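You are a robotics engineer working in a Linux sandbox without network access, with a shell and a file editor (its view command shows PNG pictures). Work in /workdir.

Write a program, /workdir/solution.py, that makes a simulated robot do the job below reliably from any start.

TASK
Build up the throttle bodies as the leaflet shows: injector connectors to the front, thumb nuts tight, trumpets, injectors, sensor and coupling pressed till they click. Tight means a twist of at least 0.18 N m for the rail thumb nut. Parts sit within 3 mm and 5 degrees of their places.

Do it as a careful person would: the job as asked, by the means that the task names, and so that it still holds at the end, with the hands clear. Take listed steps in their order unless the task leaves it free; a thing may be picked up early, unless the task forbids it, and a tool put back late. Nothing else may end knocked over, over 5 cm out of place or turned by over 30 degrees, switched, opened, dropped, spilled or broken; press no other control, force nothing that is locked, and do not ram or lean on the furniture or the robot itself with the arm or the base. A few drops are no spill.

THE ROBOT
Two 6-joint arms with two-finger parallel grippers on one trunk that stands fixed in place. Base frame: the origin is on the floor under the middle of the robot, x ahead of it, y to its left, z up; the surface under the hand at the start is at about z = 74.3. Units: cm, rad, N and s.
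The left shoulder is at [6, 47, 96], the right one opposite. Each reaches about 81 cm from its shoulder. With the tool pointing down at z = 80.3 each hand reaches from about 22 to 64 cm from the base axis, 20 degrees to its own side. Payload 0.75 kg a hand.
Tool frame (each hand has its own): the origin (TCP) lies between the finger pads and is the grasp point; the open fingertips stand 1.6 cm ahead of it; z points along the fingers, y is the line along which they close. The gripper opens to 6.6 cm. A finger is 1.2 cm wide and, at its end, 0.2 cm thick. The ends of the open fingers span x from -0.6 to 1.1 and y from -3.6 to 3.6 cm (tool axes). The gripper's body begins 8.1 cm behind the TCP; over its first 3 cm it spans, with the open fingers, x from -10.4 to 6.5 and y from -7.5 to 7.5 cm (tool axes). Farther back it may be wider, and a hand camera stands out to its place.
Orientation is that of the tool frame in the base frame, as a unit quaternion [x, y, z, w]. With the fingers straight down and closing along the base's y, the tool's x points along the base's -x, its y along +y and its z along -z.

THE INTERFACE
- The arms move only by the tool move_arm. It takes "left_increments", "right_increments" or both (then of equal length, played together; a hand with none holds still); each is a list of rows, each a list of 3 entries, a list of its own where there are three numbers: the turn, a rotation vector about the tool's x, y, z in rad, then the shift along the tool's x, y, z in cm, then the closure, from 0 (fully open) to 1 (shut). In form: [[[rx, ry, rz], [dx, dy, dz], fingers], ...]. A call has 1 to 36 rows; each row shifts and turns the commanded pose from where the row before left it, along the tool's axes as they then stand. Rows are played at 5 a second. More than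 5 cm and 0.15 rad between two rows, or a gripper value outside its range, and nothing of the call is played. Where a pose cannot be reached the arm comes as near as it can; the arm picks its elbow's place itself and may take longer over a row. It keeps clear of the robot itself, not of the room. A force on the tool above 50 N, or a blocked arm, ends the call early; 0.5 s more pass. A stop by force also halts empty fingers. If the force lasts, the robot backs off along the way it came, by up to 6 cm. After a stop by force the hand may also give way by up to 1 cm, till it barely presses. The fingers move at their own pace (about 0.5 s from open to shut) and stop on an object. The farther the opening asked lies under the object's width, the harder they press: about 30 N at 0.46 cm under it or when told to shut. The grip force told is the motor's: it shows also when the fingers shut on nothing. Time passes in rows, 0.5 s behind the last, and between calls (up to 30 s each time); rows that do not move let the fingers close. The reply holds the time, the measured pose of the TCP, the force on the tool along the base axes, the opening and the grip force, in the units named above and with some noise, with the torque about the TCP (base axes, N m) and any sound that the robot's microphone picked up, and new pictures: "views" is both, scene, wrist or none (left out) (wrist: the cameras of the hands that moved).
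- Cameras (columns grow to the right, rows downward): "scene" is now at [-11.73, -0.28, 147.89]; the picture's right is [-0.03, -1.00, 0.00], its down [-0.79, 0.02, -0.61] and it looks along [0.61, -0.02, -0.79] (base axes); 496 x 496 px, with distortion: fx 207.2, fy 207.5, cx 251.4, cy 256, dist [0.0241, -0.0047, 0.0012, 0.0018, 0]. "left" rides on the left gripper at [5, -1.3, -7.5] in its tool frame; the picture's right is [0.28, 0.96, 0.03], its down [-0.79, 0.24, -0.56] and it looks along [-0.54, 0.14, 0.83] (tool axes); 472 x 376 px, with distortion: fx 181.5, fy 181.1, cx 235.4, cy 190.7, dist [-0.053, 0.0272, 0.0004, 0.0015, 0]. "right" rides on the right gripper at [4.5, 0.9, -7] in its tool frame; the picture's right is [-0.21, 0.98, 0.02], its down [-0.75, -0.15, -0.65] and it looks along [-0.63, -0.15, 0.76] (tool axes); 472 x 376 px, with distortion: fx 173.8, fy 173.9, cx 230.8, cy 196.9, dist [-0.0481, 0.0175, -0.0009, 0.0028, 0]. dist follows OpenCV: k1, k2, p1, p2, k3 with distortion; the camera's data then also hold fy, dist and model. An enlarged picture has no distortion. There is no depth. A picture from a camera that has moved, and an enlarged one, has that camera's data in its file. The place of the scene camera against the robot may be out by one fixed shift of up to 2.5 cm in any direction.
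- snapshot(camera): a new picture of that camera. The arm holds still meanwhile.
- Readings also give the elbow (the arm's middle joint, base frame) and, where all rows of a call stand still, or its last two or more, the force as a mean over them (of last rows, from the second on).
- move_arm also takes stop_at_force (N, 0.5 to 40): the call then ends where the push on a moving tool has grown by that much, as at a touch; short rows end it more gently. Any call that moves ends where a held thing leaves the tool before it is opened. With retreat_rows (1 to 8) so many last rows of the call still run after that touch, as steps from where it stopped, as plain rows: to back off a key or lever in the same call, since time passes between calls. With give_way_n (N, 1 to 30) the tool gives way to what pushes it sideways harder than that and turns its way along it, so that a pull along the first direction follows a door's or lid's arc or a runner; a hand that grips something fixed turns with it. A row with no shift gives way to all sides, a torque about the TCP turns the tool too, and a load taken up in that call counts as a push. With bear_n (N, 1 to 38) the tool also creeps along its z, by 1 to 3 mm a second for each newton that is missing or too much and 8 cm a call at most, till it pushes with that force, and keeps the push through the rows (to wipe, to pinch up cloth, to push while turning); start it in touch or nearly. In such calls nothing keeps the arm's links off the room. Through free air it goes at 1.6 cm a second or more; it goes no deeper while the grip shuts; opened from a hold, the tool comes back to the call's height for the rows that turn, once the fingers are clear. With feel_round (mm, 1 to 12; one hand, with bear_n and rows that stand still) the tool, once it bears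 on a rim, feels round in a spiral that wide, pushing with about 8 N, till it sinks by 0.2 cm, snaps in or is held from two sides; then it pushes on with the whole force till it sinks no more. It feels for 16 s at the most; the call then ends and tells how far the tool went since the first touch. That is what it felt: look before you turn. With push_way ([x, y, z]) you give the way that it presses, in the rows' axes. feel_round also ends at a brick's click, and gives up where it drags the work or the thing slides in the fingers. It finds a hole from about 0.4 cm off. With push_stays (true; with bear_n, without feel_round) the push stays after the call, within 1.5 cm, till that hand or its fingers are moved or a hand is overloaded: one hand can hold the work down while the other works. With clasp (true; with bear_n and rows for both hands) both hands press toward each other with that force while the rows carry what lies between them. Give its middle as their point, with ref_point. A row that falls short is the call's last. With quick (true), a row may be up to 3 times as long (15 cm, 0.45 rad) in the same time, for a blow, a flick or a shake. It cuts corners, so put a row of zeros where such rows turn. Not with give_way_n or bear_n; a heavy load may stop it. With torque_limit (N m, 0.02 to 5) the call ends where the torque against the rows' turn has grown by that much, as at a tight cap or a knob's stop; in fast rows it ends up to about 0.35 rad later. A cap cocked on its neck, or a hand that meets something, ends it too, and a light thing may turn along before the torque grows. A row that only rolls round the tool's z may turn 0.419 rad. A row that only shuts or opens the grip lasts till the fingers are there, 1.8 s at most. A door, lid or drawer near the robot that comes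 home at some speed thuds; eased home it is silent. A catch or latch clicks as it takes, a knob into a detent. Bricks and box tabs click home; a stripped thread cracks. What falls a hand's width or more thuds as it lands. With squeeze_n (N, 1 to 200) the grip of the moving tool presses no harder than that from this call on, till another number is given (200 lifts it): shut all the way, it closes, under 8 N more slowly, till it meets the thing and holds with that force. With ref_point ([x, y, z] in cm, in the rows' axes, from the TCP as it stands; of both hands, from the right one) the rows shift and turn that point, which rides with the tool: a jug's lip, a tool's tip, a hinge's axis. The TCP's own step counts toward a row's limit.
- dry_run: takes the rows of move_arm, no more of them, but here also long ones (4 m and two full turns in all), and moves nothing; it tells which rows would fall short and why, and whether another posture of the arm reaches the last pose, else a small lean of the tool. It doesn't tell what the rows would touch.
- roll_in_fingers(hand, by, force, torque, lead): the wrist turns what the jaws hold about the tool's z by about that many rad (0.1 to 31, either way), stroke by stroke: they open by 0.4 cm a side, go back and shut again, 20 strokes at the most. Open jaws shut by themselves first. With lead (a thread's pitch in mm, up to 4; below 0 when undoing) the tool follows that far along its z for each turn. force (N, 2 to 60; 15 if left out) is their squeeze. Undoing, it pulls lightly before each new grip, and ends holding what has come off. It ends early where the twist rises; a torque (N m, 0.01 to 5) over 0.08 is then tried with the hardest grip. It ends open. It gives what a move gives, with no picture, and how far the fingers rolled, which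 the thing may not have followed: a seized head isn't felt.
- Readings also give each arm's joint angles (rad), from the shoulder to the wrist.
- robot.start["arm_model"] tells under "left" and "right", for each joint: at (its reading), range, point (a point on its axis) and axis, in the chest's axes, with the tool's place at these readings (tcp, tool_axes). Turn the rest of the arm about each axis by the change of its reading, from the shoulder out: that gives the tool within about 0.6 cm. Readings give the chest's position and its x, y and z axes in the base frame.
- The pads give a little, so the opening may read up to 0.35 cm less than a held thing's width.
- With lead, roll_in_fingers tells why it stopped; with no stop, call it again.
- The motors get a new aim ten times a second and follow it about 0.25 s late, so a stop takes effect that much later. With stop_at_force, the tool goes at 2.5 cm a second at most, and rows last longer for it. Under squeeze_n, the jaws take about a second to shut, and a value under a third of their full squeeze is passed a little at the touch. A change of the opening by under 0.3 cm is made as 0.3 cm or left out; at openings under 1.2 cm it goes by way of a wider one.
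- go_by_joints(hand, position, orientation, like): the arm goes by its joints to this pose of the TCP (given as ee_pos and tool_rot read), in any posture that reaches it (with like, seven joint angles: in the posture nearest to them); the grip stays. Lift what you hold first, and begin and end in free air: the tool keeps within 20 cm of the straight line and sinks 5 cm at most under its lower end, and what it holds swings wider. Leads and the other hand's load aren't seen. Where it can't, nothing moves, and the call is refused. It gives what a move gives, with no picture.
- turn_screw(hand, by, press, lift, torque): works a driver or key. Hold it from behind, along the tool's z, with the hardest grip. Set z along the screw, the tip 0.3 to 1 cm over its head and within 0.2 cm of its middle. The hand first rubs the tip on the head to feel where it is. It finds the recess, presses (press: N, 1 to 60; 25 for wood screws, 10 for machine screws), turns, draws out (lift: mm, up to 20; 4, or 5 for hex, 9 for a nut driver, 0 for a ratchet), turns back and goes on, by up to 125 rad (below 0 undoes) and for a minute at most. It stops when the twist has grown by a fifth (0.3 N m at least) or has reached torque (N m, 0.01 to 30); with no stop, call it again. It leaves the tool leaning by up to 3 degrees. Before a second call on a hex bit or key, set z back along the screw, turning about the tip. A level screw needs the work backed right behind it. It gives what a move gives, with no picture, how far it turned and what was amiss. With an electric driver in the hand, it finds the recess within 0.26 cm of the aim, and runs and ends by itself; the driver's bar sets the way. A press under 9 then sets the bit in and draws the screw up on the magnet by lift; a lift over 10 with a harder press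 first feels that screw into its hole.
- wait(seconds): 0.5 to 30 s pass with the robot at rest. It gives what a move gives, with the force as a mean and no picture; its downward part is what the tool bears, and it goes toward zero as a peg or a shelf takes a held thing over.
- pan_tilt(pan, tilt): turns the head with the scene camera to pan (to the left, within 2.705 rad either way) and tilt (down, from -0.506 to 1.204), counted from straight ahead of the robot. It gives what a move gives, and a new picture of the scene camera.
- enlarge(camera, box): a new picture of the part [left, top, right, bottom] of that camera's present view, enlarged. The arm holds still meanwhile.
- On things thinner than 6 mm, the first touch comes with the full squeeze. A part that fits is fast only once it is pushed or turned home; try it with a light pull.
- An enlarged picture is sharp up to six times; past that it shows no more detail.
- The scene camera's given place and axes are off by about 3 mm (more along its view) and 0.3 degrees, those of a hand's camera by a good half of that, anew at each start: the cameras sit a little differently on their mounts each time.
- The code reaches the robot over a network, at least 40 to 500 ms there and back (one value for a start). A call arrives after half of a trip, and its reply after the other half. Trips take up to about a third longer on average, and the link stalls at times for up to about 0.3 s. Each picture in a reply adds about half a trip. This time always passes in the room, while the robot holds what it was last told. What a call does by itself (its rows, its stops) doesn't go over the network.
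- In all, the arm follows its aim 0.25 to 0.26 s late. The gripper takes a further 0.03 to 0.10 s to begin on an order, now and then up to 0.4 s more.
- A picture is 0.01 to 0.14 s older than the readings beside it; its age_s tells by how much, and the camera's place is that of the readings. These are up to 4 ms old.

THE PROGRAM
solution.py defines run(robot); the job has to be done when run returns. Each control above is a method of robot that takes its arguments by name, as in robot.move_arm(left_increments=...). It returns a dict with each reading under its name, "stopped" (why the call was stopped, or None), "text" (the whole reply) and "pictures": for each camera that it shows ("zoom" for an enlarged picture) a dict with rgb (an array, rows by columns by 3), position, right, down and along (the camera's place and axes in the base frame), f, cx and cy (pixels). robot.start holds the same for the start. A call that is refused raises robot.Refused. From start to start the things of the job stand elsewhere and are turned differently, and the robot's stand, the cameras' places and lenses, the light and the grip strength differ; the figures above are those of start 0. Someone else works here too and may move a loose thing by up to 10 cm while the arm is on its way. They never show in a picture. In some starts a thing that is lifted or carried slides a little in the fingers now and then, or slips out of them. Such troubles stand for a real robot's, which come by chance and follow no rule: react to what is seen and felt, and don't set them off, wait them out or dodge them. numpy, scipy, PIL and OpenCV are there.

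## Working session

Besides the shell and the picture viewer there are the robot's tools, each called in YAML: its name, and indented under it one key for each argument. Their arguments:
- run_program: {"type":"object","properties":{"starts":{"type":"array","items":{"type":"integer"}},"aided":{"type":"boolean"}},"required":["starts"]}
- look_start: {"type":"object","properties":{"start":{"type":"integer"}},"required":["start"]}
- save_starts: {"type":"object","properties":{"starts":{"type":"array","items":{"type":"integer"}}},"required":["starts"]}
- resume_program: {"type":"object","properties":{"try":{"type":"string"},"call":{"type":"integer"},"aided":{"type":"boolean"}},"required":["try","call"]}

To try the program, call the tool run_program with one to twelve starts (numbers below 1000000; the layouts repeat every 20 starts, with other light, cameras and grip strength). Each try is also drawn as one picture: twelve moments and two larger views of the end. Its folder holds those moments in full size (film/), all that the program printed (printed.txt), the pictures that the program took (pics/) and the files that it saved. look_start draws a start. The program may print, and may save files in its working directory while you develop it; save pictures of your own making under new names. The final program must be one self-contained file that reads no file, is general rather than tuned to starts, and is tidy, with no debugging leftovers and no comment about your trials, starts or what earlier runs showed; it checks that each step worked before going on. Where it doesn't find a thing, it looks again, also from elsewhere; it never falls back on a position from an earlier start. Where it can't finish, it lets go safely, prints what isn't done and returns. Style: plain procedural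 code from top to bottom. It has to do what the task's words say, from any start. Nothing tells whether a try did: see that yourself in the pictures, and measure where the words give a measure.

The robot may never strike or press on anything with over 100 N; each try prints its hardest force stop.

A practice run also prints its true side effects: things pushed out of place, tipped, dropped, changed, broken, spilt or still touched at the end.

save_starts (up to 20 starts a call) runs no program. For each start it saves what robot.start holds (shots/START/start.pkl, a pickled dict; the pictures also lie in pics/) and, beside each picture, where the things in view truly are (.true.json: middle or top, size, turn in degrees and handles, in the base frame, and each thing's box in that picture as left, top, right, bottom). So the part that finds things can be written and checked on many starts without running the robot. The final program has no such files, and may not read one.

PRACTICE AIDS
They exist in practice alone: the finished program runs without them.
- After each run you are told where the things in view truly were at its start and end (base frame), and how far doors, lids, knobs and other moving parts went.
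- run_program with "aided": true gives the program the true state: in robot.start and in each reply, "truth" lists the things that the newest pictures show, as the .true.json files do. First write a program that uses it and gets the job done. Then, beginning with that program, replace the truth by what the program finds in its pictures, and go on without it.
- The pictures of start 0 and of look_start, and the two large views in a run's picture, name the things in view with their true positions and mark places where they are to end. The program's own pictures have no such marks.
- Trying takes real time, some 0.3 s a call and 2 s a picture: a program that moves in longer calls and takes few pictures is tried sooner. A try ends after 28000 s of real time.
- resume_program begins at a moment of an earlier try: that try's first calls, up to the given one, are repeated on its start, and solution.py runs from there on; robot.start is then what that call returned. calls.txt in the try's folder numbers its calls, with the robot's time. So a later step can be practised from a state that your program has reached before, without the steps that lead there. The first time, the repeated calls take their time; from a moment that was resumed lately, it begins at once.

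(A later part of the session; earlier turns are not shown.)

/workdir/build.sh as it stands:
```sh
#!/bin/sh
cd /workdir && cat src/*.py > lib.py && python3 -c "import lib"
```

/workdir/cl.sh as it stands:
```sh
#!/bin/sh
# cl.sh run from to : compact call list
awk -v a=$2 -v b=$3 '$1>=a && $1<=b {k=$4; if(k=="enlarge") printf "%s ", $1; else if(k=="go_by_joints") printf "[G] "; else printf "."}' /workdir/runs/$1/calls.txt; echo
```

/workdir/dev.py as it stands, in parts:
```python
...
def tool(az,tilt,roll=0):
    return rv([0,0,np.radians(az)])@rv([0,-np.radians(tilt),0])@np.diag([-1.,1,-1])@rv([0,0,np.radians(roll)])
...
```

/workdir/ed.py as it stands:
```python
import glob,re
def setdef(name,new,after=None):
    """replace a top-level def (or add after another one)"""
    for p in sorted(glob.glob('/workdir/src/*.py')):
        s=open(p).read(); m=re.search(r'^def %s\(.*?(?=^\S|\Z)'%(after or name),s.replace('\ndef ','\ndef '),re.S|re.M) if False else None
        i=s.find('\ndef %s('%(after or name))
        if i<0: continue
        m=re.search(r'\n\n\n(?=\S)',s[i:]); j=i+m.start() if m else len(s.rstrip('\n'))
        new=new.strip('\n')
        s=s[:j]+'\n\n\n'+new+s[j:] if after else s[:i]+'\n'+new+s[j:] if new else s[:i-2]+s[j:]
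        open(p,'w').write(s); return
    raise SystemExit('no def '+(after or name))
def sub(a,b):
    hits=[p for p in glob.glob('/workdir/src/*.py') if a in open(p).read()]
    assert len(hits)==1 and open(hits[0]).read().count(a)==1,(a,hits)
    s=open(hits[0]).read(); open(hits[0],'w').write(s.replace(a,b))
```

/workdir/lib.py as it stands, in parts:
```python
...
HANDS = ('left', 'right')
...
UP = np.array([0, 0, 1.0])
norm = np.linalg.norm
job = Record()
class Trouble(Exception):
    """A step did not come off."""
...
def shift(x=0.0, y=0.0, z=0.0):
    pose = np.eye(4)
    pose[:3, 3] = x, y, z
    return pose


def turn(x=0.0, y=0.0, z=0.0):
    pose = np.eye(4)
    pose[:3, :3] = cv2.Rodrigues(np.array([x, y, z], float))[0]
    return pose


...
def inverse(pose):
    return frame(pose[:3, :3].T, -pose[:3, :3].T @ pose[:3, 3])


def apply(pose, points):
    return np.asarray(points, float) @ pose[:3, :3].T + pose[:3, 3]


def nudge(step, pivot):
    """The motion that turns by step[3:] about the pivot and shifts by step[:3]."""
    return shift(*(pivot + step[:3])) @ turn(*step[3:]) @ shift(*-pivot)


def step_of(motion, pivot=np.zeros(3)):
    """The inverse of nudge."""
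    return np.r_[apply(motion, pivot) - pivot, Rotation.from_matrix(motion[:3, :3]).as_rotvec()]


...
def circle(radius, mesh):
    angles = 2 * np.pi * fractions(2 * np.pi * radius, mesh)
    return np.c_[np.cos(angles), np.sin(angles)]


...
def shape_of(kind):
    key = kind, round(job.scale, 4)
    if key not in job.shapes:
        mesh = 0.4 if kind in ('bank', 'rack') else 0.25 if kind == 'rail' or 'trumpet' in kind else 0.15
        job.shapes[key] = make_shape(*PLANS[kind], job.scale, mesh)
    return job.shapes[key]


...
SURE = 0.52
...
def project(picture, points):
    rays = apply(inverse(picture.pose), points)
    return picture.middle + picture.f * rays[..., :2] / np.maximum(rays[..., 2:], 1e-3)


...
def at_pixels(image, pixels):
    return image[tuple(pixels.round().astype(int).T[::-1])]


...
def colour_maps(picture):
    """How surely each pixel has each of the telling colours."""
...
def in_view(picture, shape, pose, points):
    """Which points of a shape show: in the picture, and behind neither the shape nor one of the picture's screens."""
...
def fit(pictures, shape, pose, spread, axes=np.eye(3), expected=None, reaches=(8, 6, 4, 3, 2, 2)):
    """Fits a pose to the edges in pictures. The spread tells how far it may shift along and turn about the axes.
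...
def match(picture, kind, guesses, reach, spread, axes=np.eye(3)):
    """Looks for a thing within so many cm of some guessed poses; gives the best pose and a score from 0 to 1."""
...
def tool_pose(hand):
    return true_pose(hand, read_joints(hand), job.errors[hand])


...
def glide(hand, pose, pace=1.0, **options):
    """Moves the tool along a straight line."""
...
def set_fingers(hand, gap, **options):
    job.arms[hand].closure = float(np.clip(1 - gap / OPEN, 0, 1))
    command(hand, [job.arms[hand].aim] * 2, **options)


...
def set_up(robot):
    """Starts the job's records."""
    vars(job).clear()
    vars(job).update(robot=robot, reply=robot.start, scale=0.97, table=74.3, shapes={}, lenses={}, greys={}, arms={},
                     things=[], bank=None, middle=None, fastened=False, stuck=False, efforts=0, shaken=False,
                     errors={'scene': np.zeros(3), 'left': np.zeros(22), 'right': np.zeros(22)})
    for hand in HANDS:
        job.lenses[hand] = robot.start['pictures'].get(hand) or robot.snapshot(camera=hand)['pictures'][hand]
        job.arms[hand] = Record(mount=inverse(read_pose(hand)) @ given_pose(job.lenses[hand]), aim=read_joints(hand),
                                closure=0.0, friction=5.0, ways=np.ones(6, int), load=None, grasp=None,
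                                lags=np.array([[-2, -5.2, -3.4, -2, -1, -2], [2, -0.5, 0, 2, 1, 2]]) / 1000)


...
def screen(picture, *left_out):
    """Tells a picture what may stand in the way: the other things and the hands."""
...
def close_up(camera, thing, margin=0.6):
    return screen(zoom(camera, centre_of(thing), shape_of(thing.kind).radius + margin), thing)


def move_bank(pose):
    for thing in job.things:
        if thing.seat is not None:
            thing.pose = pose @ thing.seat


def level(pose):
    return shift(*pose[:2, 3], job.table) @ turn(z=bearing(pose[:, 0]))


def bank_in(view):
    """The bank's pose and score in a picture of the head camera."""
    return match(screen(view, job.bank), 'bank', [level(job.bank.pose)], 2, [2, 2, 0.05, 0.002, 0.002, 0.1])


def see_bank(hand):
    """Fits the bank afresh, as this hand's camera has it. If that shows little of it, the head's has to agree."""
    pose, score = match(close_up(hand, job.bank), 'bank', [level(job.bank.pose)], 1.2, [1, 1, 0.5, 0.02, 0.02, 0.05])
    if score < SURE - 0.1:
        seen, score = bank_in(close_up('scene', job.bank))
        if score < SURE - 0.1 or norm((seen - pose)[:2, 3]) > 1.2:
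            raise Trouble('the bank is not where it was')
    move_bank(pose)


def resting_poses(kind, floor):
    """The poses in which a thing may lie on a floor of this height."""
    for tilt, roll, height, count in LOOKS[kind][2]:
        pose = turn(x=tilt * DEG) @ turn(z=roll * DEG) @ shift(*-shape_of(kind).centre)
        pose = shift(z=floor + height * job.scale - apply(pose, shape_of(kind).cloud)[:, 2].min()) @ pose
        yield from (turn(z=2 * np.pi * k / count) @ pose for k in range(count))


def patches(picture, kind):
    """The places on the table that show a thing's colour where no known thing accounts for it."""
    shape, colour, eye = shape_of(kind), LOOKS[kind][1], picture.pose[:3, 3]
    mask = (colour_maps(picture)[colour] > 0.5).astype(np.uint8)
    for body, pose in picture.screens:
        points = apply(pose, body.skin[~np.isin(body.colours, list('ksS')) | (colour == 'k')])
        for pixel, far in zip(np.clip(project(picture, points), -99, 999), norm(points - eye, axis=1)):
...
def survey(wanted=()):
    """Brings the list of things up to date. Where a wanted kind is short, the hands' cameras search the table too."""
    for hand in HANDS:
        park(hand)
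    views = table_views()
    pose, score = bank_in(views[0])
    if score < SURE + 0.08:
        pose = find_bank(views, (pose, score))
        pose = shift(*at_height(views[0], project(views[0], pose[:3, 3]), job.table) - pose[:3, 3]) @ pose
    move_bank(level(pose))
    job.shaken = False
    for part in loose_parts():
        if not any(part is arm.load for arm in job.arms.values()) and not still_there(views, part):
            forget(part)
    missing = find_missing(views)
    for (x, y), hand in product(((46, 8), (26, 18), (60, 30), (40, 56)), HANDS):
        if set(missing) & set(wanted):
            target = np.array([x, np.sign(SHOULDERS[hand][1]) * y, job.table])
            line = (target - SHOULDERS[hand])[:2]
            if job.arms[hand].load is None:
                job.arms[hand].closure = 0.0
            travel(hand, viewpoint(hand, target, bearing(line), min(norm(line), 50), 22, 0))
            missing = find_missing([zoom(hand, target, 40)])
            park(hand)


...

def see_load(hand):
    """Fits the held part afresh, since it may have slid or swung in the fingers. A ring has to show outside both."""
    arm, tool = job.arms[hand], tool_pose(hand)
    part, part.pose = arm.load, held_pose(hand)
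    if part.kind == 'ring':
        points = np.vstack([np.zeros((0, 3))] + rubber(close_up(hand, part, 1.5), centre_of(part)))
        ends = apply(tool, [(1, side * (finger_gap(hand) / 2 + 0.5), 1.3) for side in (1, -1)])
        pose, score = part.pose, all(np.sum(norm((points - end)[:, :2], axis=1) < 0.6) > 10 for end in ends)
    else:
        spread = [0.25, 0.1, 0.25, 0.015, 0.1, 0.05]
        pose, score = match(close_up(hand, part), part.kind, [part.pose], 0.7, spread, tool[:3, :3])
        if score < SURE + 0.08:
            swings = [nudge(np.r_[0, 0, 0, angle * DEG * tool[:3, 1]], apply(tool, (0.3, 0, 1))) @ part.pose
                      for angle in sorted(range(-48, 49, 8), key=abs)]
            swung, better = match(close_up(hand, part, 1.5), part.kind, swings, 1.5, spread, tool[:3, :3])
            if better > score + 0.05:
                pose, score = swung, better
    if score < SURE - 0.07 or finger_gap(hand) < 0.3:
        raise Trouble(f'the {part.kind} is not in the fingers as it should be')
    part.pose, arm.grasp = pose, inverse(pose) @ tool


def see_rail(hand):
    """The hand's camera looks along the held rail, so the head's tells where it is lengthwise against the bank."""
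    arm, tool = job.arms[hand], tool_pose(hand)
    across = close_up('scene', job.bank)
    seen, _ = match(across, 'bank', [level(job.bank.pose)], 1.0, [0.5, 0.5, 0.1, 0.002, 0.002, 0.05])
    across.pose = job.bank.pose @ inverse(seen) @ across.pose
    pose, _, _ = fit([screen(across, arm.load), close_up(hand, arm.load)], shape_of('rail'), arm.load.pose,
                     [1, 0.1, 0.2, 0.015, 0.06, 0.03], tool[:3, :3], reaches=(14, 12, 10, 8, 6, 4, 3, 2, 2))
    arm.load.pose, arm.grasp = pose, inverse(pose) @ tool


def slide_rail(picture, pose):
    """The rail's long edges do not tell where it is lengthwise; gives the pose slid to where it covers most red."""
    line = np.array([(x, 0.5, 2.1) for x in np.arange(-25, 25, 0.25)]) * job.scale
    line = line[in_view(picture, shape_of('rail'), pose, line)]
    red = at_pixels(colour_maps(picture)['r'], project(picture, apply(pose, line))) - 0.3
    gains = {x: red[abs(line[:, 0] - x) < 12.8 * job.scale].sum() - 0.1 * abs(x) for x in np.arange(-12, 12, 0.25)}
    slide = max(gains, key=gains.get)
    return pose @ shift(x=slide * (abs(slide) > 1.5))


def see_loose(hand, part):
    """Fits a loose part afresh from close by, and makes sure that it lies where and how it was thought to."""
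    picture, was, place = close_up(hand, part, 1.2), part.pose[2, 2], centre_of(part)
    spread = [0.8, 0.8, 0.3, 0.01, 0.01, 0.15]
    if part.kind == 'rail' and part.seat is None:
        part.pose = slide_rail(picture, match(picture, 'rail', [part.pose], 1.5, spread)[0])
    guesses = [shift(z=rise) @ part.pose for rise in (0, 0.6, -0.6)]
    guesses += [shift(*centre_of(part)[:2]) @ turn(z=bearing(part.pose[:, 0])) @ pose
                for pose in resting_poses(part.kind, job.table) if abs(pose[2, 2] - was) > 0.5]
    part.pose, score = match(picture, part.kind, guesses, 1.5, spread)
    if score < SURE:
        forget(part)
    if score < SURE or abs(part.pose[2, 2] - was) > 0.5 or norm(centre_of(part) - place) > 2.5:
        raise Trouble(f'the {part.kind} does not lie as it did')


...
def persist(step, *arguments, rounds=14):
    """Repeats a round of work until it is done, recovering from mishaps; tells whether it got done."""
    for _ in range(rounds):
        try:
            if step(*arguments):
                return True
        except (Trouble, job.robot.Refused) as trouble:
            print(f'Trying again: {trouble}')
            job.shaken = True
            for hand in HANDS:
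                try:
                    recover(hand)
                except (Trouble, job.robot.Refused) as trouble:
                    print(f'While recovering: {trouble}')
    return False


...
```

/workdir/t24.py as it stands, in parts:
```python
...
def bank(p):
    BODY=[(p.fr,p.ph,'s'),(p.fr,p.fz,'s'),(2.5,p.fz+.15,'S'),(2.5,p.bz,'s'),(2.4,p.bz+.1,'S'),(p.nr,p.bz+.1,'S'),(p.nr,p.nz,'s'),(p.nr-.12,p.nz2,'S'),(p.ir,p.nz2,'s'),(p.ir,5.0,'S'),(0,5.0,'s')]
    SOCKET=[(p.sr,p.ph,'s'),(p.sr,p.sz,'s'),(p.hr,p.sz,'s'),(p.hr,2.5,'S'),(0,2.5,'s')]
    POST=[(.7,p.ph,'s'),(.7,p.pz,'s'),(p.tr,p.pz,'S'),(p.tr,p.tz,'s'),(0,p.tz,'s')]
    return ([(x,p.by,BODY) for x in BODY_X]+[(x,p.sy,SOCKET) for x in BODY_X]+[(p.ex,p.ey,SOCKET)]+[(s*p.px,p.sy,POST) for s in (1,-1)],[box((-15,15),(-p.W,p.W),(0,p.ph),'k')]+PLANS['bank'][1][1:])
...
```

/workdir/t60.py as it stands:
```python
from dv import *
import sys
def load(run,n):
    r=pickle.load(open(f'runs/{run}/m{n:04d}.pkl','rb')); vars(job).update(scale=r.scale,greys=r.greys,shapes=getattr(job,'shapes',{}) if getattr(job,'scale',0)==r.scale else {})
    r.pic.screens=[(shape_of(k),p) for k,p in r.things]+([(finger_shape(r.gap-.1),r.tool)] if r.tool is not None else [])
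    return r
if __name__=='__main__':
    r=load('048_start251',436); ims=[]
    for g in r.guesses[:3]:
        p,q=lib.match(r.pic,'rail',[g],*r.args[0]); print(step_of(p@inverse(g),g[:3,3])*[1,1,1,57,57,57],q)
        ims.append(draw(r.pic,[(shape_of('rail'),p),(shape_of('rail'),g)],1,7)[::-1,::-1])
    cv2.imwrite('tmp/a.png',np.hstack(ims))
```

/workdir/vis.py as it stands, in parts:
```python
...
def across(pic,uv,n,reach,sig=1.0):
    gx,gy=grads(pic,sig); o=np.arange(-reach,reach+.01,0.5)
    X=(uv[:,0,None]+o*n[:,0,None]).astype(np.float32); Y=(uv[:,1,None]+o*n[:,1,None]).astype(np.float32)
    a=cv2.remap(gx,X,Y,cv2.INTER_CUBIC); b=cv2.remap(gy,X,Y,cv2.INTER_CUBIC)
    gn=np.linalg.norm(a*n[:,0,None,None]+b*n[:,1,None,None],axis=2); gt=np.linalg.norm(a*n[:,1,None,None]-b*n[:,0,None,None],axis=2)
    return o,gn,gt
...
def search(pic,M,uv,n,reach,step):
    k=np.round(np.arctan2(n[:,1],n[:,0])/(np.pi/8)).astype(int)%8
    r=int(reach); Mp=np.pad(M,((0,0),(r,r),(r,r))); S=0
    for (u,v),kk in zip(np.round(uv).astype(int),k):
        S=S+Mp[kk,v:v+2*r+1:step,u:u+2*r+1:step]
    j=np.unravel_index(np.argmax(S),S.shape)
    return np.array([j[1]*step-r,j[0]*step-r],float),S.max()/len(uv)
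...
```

```bash
cd /workdir && cat > t101.py <<'E'
import glob,re,sys,numpy as np
np.set_printoptions(suppress=True,precision=2,linewidth=200)
R=[];N=[]
for f in sorted(glob.glob(f'runs/{sys.argv[1]}_*/trace.txt')):
    for l in open(f):
        if 'SEE see_bank' in l:
            v=[float(x) for x in re.search(r'\[(.*?)\]',l)[1].split()]; R.append(v+[np.hypot(*v[:2]),float(l.split()[-1])]); N.append(f[5:17]+':'+l.split()[0]+l.split()[3])
R=np.array(R); print(len(R)); print(np.percentile(abs(R),[50,90,99,100],axis=0)); print(np.percentile(R[:,-1],[0,1,5,20,50]))
for k in np.argsort(-R[:,6])[:10]: print(N[k],R[k])
print()
for k in np.argsort(R[:,7])[:8]: print(N[k],R[k])
E
python3 t101.py 054; ./cl.sh 061_start314 330 560
```

```text
517
[[0.1  0.12 0.17 0.29 0.29 0.15 0.23 0.63]
 [0.56 0.53 0.4  0.6  0.84 0.56 0.71 0.7 ]
 [0.78 0.78 0.54 0.92 1.26 1.34 0.97 0.78]
 [0.93 0.89 0.59 1.26 1.89 1.82 1.12 0.8 ]]
[0.35 0.43 0.49 0.56 0.63]
054_start280:210l [-0.68 -0.89  0.08 -0.01  0.39  0.68  1.12  0.62]
054_start267:573l [-0.93 -0.52  0.34  0.52  0.92  0.32  1.07  0.55]
054_start280:557l [-0.64 -0.82  0.2   0.32  1.13  0.62  1.04  0.64]
054_start273:403l [-0.78 -0.64  0.23  0.41  0.71  0.6   1.01  0.69]
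054_start276:850r [-0.63  0.74  0.18 -0.3   0.13 -0.77  0.97  0.56]
054_start276:1086r [-0.68  0.69  0.56 -0.76  0.55  0.6   0.97  0.49]
054_start280:497l [-0.56 -0.78  0.34  0.78  1.    0.56  0.96  0.7 ]
054_start276:897r [-0.69  0.64  0.3  -0.51  0.31 -0.71  0.94  0.6 ]
054_start280:362l [-0.42 -0.83  0.34  0.5  -0.4   0.53  0.93  0.63]
054_start267:222l [-0.87 -0.28  0.41  0.79  1.53  0.2   0.91  0.39]

054_start276:1034r [-0.67  0.41  0.38 -0.09  0.33 -1.09  0.79  0.35]
054_start277:1106r [-0.13 -0.02  0.12  0.29  0.03  0.04  0.13  0.37]
054_start267:222l [-0.87 -0.28  0.41  0.79  1.53  0.2   0.91  0.39]
054_start286:1072r [-0.13  0.46  0.59 -0.27  0.37 -0.1   0.48  0.4 ]
054_start285:946r [-0.22  0.03  0.09  0.27 -0.44  0.13  0.22  0.43]
054_start276:166l [ 0.01  0.15 -0.2   0.58 -0.17 -0.32  0.15  0.43]
054_start286:1127l [-0.78 -0.47  0.37  0.05  0.84  0.55  0.91  0.44]
054_start286:1278r [ 0.01  0.   -0.    0.38  0.24 -0.34  0.01  0.44]
330 331 .........341 .......349 350 .352 ......359 .361 362 .........372 .374 375 .......383 ....388 389 ......396 .398 .400 .........410 411 ..414 415 416 .418 .....424 .426 427 ..430 .432 433 ......440 .442 443 .445 446 .......454 .456 457 .459 .[G] [G] ..465 466 467 ..470 471 ...475 .477 478 .480 481 ....486 .488 489 ........498 .500 501 .503 504 ........513 ....518 519 ...[G] [G] ..527 528 529 530 ..533 ........542 .544 545 ............558 ..
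```

```bash
cd /workdir && cat > t102.py <<'E'
from t60 import *
import glob,re
L=[];B={}
for f in sorted(glob.glob('runs/054_*/trace.txt')):
    fresh=False
    for l in open(f):
        if 'SEE bank_in' in l: fresh=True
        if 'SEE see_bank' in l and l.split()[3]!='s':
            L.append((float(l.split()[-1]),f.split('/')[1],int(l.split()[0])))
            if fresh and int(l.split()[0])>200: B.setdefault((l.split()[3],f[14:17]),[]).append([float(x) for x in re.search(r'\[(.*?)\]',l)[1].split()])
            fresh=False
if sys.argv[1]=='b':
    for k in sorted(B): print(k,len(B[k]),np.mean(B[k],0),np.std(B[k],0)[:3])
    sys.exit()
L.sort(); reach=float(sys.argv[1]); bad=0
for q,run,n in L[:36:2]:
    r=load(run,n); row=[]
    for a in range(0,360,60):
        g=shift(*(r.pose-r.guesses[0])[:2,3]+1.6*turn(z=a*DEG)[:2,0])@r.guesses[0]
        p,s=lib.match(r.pic,'bank',[g],reach,[1,1,.5,.02,.02,.05]); e=norm(apply(p,(0,-3,5))-apply(r.pose,(0,-3,5))); row.append('%.1f/%.2f'%(e,s) if e>.2 else '.'); bad+=e>.2
    print(run[-3:],n,q,*row)
print(bad)
E
python3 t102.py b; python3 t102.py 1.2 > tmp/c1.txt & python3 t102.py 2.0 > tmp/c2.txt; wait; paste tmp/c1.txt tmp/c2.txt
```

```text
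('l', '262') 8 [-0.12 -0.2   0.07  0.21 -0.17  0.38] [0.04 0.06 0.1 ]
('l', '267') 8 [-0.66 -0.43  0.47  0.51  0.41  0.1 ] [0.22 0.09 0.09]
('l', '268') 8 [-0.18 -0.39  0.34  0.25  0.54  0.1 ] [0.1  0.09 0.05]
('l', '270') 8 [-0.61  0.13  0.04  0.07 -0.02 -0.24] [0.06 0.07 0.09]
('l', '272') 8 [-0.42 -0.63  0.11  0.27  0.    0.52] [0.09 0.07 0.07]
('l', '273') 7 [-0.63 -0.53  0.27  0.44  0.39  0.27] [0.07 0.06 0.04]
('l', '276') 8 [-0.5   0.11  0.05  0.    0.24 -0.34] [0.23 0.11 0.09]
('l', '277') 6 [-0.36 -0.44  0.31  0.02 -0.02  0.47] [0.07 0.05 0.07]
('l', '280') 7 [-0.46 -0.8   0.29  0.36  0.53  0.57] [0.19 0.08 0.12]
('l', '285') 7 [-0.35 -0.6   0.14  0.55  0.53  0.5 ] [0.1  0.05 0.07]
('l', '286') 8 [-0.59 -0.01  0.45  0.32  0.82 -0.31] [0.14 0.1  0.07]
('l', '291') 8 [-0.57  0.16 -0.01  0.31 -0.24  0.  ] [0.05 0.07 0.05]
('r', '262') 6 [-0.11  0.    0.1  -0.47 -0.05  0.04] [0.02 0.02 0.07]
('r', '267') 6 [-0.51 -0.1   0.09  0.01  0.5   0.7 ] [0.13 0.06 0.17]
('r', '268') 6 [-0.21  0.19  0.17  0.09  0.29  0.09] [0.03 0.04 0.08]
('r', '270') 6 [-0.56  0.51  0.21 -0.22  0.19 -0.59] [0.03 0.03 0.07]
('r', '272') 4 [-0.42  0.03  0.17  0.31  0.28  0.47] [0.09 0.11 0.13]
('r', '273') 7 [-0.36 -0.04 -0.06  0.05  0.45  0.28] [0.13 0.1  0.22]
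('r', '276') 6 [-0.65  0.59  0.3  -0.14  0.39 -0.59] [0.05 0.11 0.14]
('r', '277') 6 [-0.22 -0.17  0.17  0.13  0.28  0.32] [0.16 0.05 0.12]
('r', '285') 6 [-0.43 -0.2   0.06  0.12  0.13  0.57] [0.11 0.03 0.16]
('r', '286') 9 [-0.13  0.32 -0.02  0.2  -0.01 -0.25] [0.08 0.2  0.22]
('r', '291') 6 [-0.52  0.42  0.04  0.13  0.2   0.11] [0.13 0.07 0.12]
276 1034 0.35 0.6/0.38 0.7/0.45 0.6/0.49 2.0/0.18 1.4/0.33 0.8/0.39	276 1034 0.35 0.4/0.58 0.7/0.45 0.6/0.49 1.2/0.28 1.4/0.33 .
267 222 0.39 0.5/0.38 0.4/0.39 2.6/0.25 2.3/0.32 0.5/0.40 .	267 222 0.39 . 0.4/0.39 1.6/0.33 0.3/0.37 0.5/0.40 .
276 166 0.43 0.5/0.39 0.4/0.40 0.5/0.54 0.5/0.54 0.5/0.55 0.5/0.39	276 166 0.43 0.4/0.41 0.5/0.54 0.5/0.54 0.5/0.54 0.5/0.54 0.5/0.39
276 1001 0.44 . 1.6/0.43 . 0.7/0.38 1.0/0.32 .	276 1001 0.44 . 1.6/0.43 . 0.7/0.38 1.4/0.40 .
286 1127 0.44 . . . 2.7/0.16 . 1.8/0.33	286 1127 0.44 . . . 3.7/0.20 . 1.8/0.33
262 1160 0.45 . 0.3/0.45 . . . .	262 1160 0.45 . . . . . .
286 203 0.45 . . 2.4/0.31 . . .	286 203 0.45 . . 2.4/0.31 . . .
270 840 0.46 . 1.2/0.46 . 1.0/0.31 1.4/0.39 .	270 840 0.46 . 1.2/0.46 . 1.6/0.37 1.4/0.39 0.6/0.36
277 1042 0.47 0.2/0.50 . 0.5/0.50 0.5/0.50 0.5/0.50 .	277 1042 0.47 0.2/0.50 0.2/0.50 0.5/0.50 0.5/0.50 0.5/0.50 0.5/0.50
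285 805 0.47 0.3/0.53 0.3/0.53 0.3/0.53 0.3/0.53 0.3/0.53 .	285 805 0.47 0.3/0.53 0.3/0.53 0.3/0.53 0.3/0.53 0.3/0.53 0.3/0.53
270 203 0.48 . . 1.8/0.31 . . .	270 203 0.48 . . 2.2/0.31 . . .
273 1276 0.48 . . . . . .	273 1276 0.48 . . . . . .
291 1060 0.48 . . . . 1.3/0.32 .	291 1060 0.48 . . . . . .
262 964 0.49 . . . . . .	262 964 0.49 . . . . . .
276 1086 0.49 0.3/0.50 0.3/0.52 0.2/0.49 . 0.3/0.47 0.3/0.48	276 1086 0.49 0.3/0.50 0.4/0.49 . . . .
291 971 0.49 0.2/0.49 . . . . .	291 971 0.49 0.2/0.49 . . . . .
262 1091 0.5 . 0.3/0.56 . . . .	262 1091 0.5 . 0.3/0.58 . . . .
267 1075 0.5 . . . . . .	267 1075 0.5 . . . . . .
45	42
```

```bash
cd /workdir && python3 - <<'E'
from ed import *
setdef('see_bank','''
def see_bank(hand):
    """Fits the bank afresh as this hand's camera has it, which is steadily a little off from the head's.

    If little of it shows, the head's camera has to confirm that it has not moved.
    """
    offsets, picture = job.arms[hand].offsets, close_up(hand, job.bank)
    guess = job.surveyed @ nudge(np.median(offsets or np.zeros((1, 6)), 0), 5 * UP)
    spread = np.array([1, 1, 0.5, 0.02, 0.02, 0.05]) / (3 if offsets else 1)
    pose, score = match(picture, 'bank', [guess], 0.1, spread)
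    if score < SURE + 0.08 or not offsets:
        for way in circle(0.9, 1):
            other, better = match(picture, 'bank', [shift(*way) @ guess], 0.6, spread * (3, 3, 1, 1, 1, 1))
            if better > score + 0.02:
                pose, score = other, better
    if score > SURE:
        offsets.append(step_of(inverse(job.surveyed) @ pose, 5 * UP))
    elif score < SURE - 0.1:
        seen, score = bank_in(close_up('scene', job.bank))
        if score < SURE - 0.1 or norm((seen - job.surveyed)[:2, 3]) > 0.8:
            raise Trouble('the bank is not where it was')
        pose = guess if offsets else pose
    move_bank(pose)
''')
sub("""    move_bank(level(pose))
    job.shaken = False
""","""    job.surveyed, job.shaken = level(pose), False
    move_bank(job.surveyed)
""")
sub("""    for hand in HANDS:
        set_fingers(hand, 3.8)
        glide(hand, shift(z=7) @ tool_pose(hand))
""","""    job.shaken = True
    for hand in HANDS:
        job.arms[hand].offsets = []
        set_fingers(hand, 3.8)
        glide(hand, shift(z=7) @ tool_pose(hand))
""")
sub("things=[], bank=None, middle=None, fastened","things=[], bank=None, surveyed=None, middle=None, fastened")
sub("load=None, grasp=None,\n","load=None, grasp=None, offsets=[],\n")
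E
./build.sh; cat > t103.py <<'E'
from t60 import *
import glob,re
for run in sys.argv[1:]:
    run='054_start'+run; fresh=False; arms={h:Record(offsets=[]) for h in HANDS}; O={h:[] for h in HANDS}; on=False; t0=time.time(); out=[]
    for l in open(f'runs/{run}/trace.txt'):
        on|='MARK -1' in l
        if 'SEE bank_in' in l and not last: fresh=True
        last='SEE see_bank' in l
        if on and last and l.split()[3]!='s':
            n=int(l.split()[0]); r=load(run,n); h=r.pic.camera
            if fresh: job.surveyed=r.guesses[0]
            fresh=False; job.arms=arms; job.bank=Record(pose=job.surveyed,seat=np.eye(4)); job.things=[job.bank]
            lib.close_up=lambda *a:r.pic; lib.bank_in=lambda v:(job.surveyed,1)
            lib.see_bank(h); tip=apply(inverse(job.surveyed),r.tool[:3,3]); tip[2]=6
            O[h].append([apply(r.pose,tip)-apply(job.surveyed,tip),apply(job.bank.pose,tip)-apply(job.surveyed,tip)])
            d=O[h][-1][1]-O[h][-1][0]
            if norm(d[:2])>.15: out.append(f'{n}{h[0]} q{r.q:.2f} {d}')
    print(run,round(time.time()-t0),*[f'{h[0]} {len(O[h])} old{np.std(O[h],0)[0]} new{np.std(O[h],0)[1]}' for h in HANDS if O[h]]); print('   ',*out)
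E
python3 t103.py 276 267 270 > tmp/c1.txt & python3 t103.py 286 277 262 > tmp/c2.txt; wait; cat tmp/c1.txt tmp/c2.txt | cut -c1-400
```

```text
054_start276 20 l 25 old[0.14 0.09 0.1 ] new[0.06 0.09 0.11] r 18 old[0.11 0.1  0.11] new[0.13 0.1  0.07]
    166l q0.43 [-0.46  0.09 -0.19] 1034r q0.35 [ 0.04  0.41 -0.17] 1086r q0.49 [ 0.25 -0.39 -0.33]
054_start267 29 l 40 old[0.16 0.08 0.08] new[0.19 0.08 0.06] r 17 old[0.08 0.06 0.14] new[0.05 0.04 0.05]
    222l q0.39 [-0.03 -0.19 -0.04] 1111r q0.52 [-0.28 -0.15  0.47]
054_start270 18 l 14 old[0.05 0.07 0.08] new[0.05 0.07 0.07] r 17 old[0.07 0.05 0.07] new[0.06 0.05 0.06]
   
054_start286 30 l 27 old[0.12 0.07 0.08] new[0.12 0.08 0.08] r 23 old[0.08 0.09 0.16] new[0.1  0.08 0.06]
    1072r q0.40 [-0.07 -0.25 -0.82] 1156l q0.51 [-0.22  0.09  0.07] 1278r q0.44 [ 0.4  -0.   -0.18]
054_start277 26 l 21 old[0.11 0.05 0.07] new[0.12 0.06 0.05] r 18 old[0.13 0.04 0.11] new[0.13 0.07 0.06]
    958r q0.52 [-0.19  0.01  0.23] 1033r q0.53 [-0.47 -0.09  0.25] 1042r q0.47 [-0.28  0.04  0.25] 1058r q0.44 [-0.25  0.05  0.25] 1090r q0.45 [ 0.47  0.25 -0.16]
054_start262 30 l 28 old[0.05 0.09 0.09] new[0.04 0.08 0.08] r 19 old[0.03 0.04 0.07] new[0.02 0.05 0.06]
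   
```

```bash
cd /workdir && cat > t104.py <<'E'
from t60 import *
import glob,re
def slide(picture,pose):
    line = np.array([(x, y, 2.1) for x in np.arange(-25, 25, 0.125) for y in (-.6,.6)]) * job.scale
    line = line[in_view(picture, shape_of('rail'), pose, line)]
    red = at_pixels(colour_maps(picture)['r'], project(picture, apply(pose, line))) - 0.3
    gains = {x: red[abs(line[:, 0] - x) < 12.8 * job.scale].sum()/4 - 0.1 * abs(x) for x in np.arange(-12, 12, 0.25)}
    return max(gains, key=gains.get)
for f in sorted(glob.glob('runs/054_*/trace.txt')):
    run=f.split('/')[1]; ns=[int(l.split()[0]) for l in open(f) if 'SEE see_rail' in l]
    for n in ns[:1]:
        a=load(run,n-1); r=load(run,n); across=r.pic
        bank=[p for k,p in a.things if k=='bank'][0]
        across.pose=bank@inverse(r.pose)@across.pose
        across.screens=[(shape_of(k),p) for k,p in a.things]+[(s(a.gap),a.tool) for s in (finger_shape,hand_shape)]
        def F(p): return fit([across,a.pic],shape_of('rail'),p,[1,.1,.2,.015,.06,.03],a.tool[:3,:3],reaches=(14,12,10,8,6,4,3,2,2))[0]
        ref=F(a.pose); x=lambda p:(inverse(ref)@p)[0,3]
        print(run[-3:],n,'%.2f'%x(a.pose),np.array([x(F(ref@shift(x=d))) for d in (-2,-1,1,2)]),np.array([d+slide(across,ref@shift(x=d)) for d in (-2,-1,0,1,2)]),np.array([x(F(ref@shift(x=d+slide(across,ref@shift(x=d))))) for d in (-2,0,2)]))
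E
python3 t104.py
```

```text
262 569 -0.68 [-1.45  0.01  0.02  1.61] [0. 0. 0. 0. 0.] [0.01 0.01 0.01]
267 459 0.95 [-1.88 -0.77  0.    1.31] [0. 0. 0. 0. 0.] [0. 0. 0.]
268 530 -0.39 [-1.14 -0.61  0.09  2.27] [0. 0. 0. 0. 0.] [0. 0. 0.]
270 428 0.40 [-2.04 -0.75  0.95  1.4 ] [0. 0. 0. 0. 0.] [-0. -0. -0.]
272 376 -0.40 [-1.17 -0.33  0.    2.11] [0. 0. 0. 0. 0.] [0. 0. 0.]
273 532 0.35 [-1.77 -0.06  1.15  1.9 ] [0. 0. 0. 0. 0.] [-0.02 -0.02 -0.02]
276 412 -0.31 [-1.73 -0.92  0.01  1.91] [0. 0. 0. 0. 0.] [-0. -0. -0.]
277 407 0.02 [-1.56 -0.83  0.    1.58] [-0.75 -0.75 -0.75 -0.75 -0.75] [-0.83 -0.83 -0.83]
280 499 -0.44 [-0.98 -0.38  0.03  1.91] [0. 0. 0. 0. 0.] [-0.01 -0.01 -0.01]
285 414 -0.44 [-1.27 -0.    0.01  1.24] [0.   0.   0.   0.   0.25] [0. 0. 0.]
286 580 0.70 [-1.52 -0.02 -0.01  0.83] [0. 0. 0. 0. 0.] [-0.01 -0.01 -0.01]
291 481 0.44 [-1.51 -0.    0.01  1.31] [-0.25 -0.25 -0.25  0.   -0.25] [0. 0. 0.]
```

```bash
cd /workdir && python3 - <<'E'
from ed import *
setdef('slide_rail','')
setdef('see_load','''
def slide_rail(picture, pose, least=0.0):
    """The rail's long edges do not tell where it is lengthwise; gives the pose slid to where it covers most red."""
    line = np.array(list(product(np.arange(-25, 25, 0.125), (-0.55, 0.55), [2.1]))) * job.scale
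    line = line[in_view(picture, shape_of('rail'), pose, line)]
    red = at_pixels(colour_maps(picture)['r'], project(picture, apply(pose, line))) - 0.3
    gains = {x: red[abs(line[:, 0] - x) < 12.8 * job.scale].sum() - 0.4 * abs(x) for x in np.arange(-12, 12, 0.25)}
    slide = max(gains, key=gains.get)
    return pose @ shift(x=slide * (abs(slide) > least))
''',after='see_load')
sub("""    pose, _, _ = fit([screen(across, arm.load), close_up(hand, arm.load)], shape_of('rail'), arm.load.pose,
                     [1, 0.1, 0.2, 0.015, 0.06, 0.03], tool[:3, :3], reaches=(14, 12, 10, 8, 6, 4, 3, 2, 2))
""","""    pose = slide_rail(screen(across, arm.load), arm.load.pose)
    pose, _, _ = fit([across, close_up(hand, arm.load)], shape_of('rail'), pose, [1, 0.1, 0.2, 0.015, 0.06, 0.03],
                     tool[:3, :3], reaches=(14, 12, 10, 8, 6, 4, 3, 2, 2))
""")
sub("1.5, spread)[0])\n","1.5, spread)[0], 1.5)\n")
E
./build.sh; cat wrap.py; cp wrap.py solution.py; awk 'length>120' lib.py; python3 -m pyflakes lib.py; grep -h -A3 "PRINT" runs/054_start280/trace.txt | head -12 | cut -c1-170; grep -h -B6 "PRINT" runs/054_start262/trace.txt | head -12 | cut -c1-170
```

```text
import sys; sys.path.insert(0,'/workdir')
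from dv import *
def run(robot): whole(robot)
                     things=[], bank=None, surveyed=None, middle=None, fastened=False, stuck=False, efforts=0, shaken=False,
661 PRINT Trying again: the nut is not on its seat
663 t1223 recover>relax r - p[11.76 -2.51 14.86] tilt[-2.1  3.6] yaw4.9 F[-2 -5 -2] gap5.46 g0.2 T0.0 
664 t1224 recover>set_fingers r - p[11.69 -2.44 14.95] tilt[-2.1  3.8] yaw4.7 F[-3 -5 -3] gap6.57 g0.0 T0.0 
665 t1226 recover>glide r - p[11.43 -2.23 16.52] tilt[-1.9  4.3] yaw5.1 F[ 1 -1 -6] gap6.57 g0.0 T-0.02 
--
711 PRINT Trying again: no hand gets hold of the nut
716 SEE bank_in s bank [-0.    0.    0.01  0.    0.01 -0.02] q 0.71
716 SEE still_there s nut [ 0.81 -0.11  0.02 -0.   -0.   -0.07] q 0.51
719 SEE identify nut [79.2 15.7 74.8] up 1.0 q 0.56
--
757 PRINT Trying again: no hand gets hold of the nut
762 SEE bank_in s bank [-0.   -0.    0.02  0.01  0.01 -0.02] q 0.7
183 t314 bring_part>insert>press l sensor p[-12.85   2.94   2.18] tilt[-0.6 -0.8] yaw-60.1 F[ 2 -3 28] gap1.98 g32.8 T0.0 
184 t316 bring_part>insert>press l sensor p[-12.86   2.94   2.18] tilt[-0.5 -0.8] yaw-60.1 F[ 2 -2 30] gap1.98 g33.0 T0.01 
185 t317 bring_part>insert>press l sensor p[-12.86   2.95   2.18] tilt[-0.5 -0.8] yaw-60.1 F[ 3 -3 34] gap1.98 g33.4 T0.02 
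186 t318 bring_part>insert>press l sensor p[-12.87   2.95   2.18] tilt[-0.5 -0.8] yaw-60.1 F[ 4 -5 37] gap1.98 g33.7 T0.06 
187 EVENT move_arm {'stops so far': '1, the hardest at 56 N', 'stopped in row 21 (left hand)': 'the force on the tool passed its limit at 56 N (the readings are from afte
187 t323 bring_part>insert>press l sensor p[-12.82   2.93   2.17] tilt[-0.6 -0.8] yaw-59.9 F[ 1 -2  5] gap1.98 g33.1 T0.01 
187 PRINT Trying again: a move was stopped: stopped in row 21 (left hand): the force on the tool passed its limit at 56 N (the readings are from after the stop); the comm
--
274 EVENT move_arm {'stops so far': '1, the hardest at 56 N'} 
274 t440 bring_part>insert>press l sensor p[-12.95   2.89   2.13] tilt[1.1 0.3] yaw119.6 F[ 2 -1 34] gap1.98 g32.7 T-0.02 
275 EVENT move_arm {'stops so far': '1, the hardest at 56 N'} 
275 t441 bring_part>insert>press l sensor p[-12.96   2.89   2.13] tilt[1.1 0.3] yaw119.6 F[ 5 -4 37] gap1.98 g32.5 T0.04 
python3.13: No module named pyflakes
```

```bash
cd /workdir && python3 - <<'E'
from ed import *
sub("""efforts=0, shaken=False,
                     errors=""","""efforts=0,
                     shaken=False, errors=""")
E
./build.sh; awk 'length>120' lib.py; python3 -c "import lib"; cp wrap.py solution.py; df -h /workdir | tail -1
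```

```text
/dev/vda        252G   18G   64G  22% /
```

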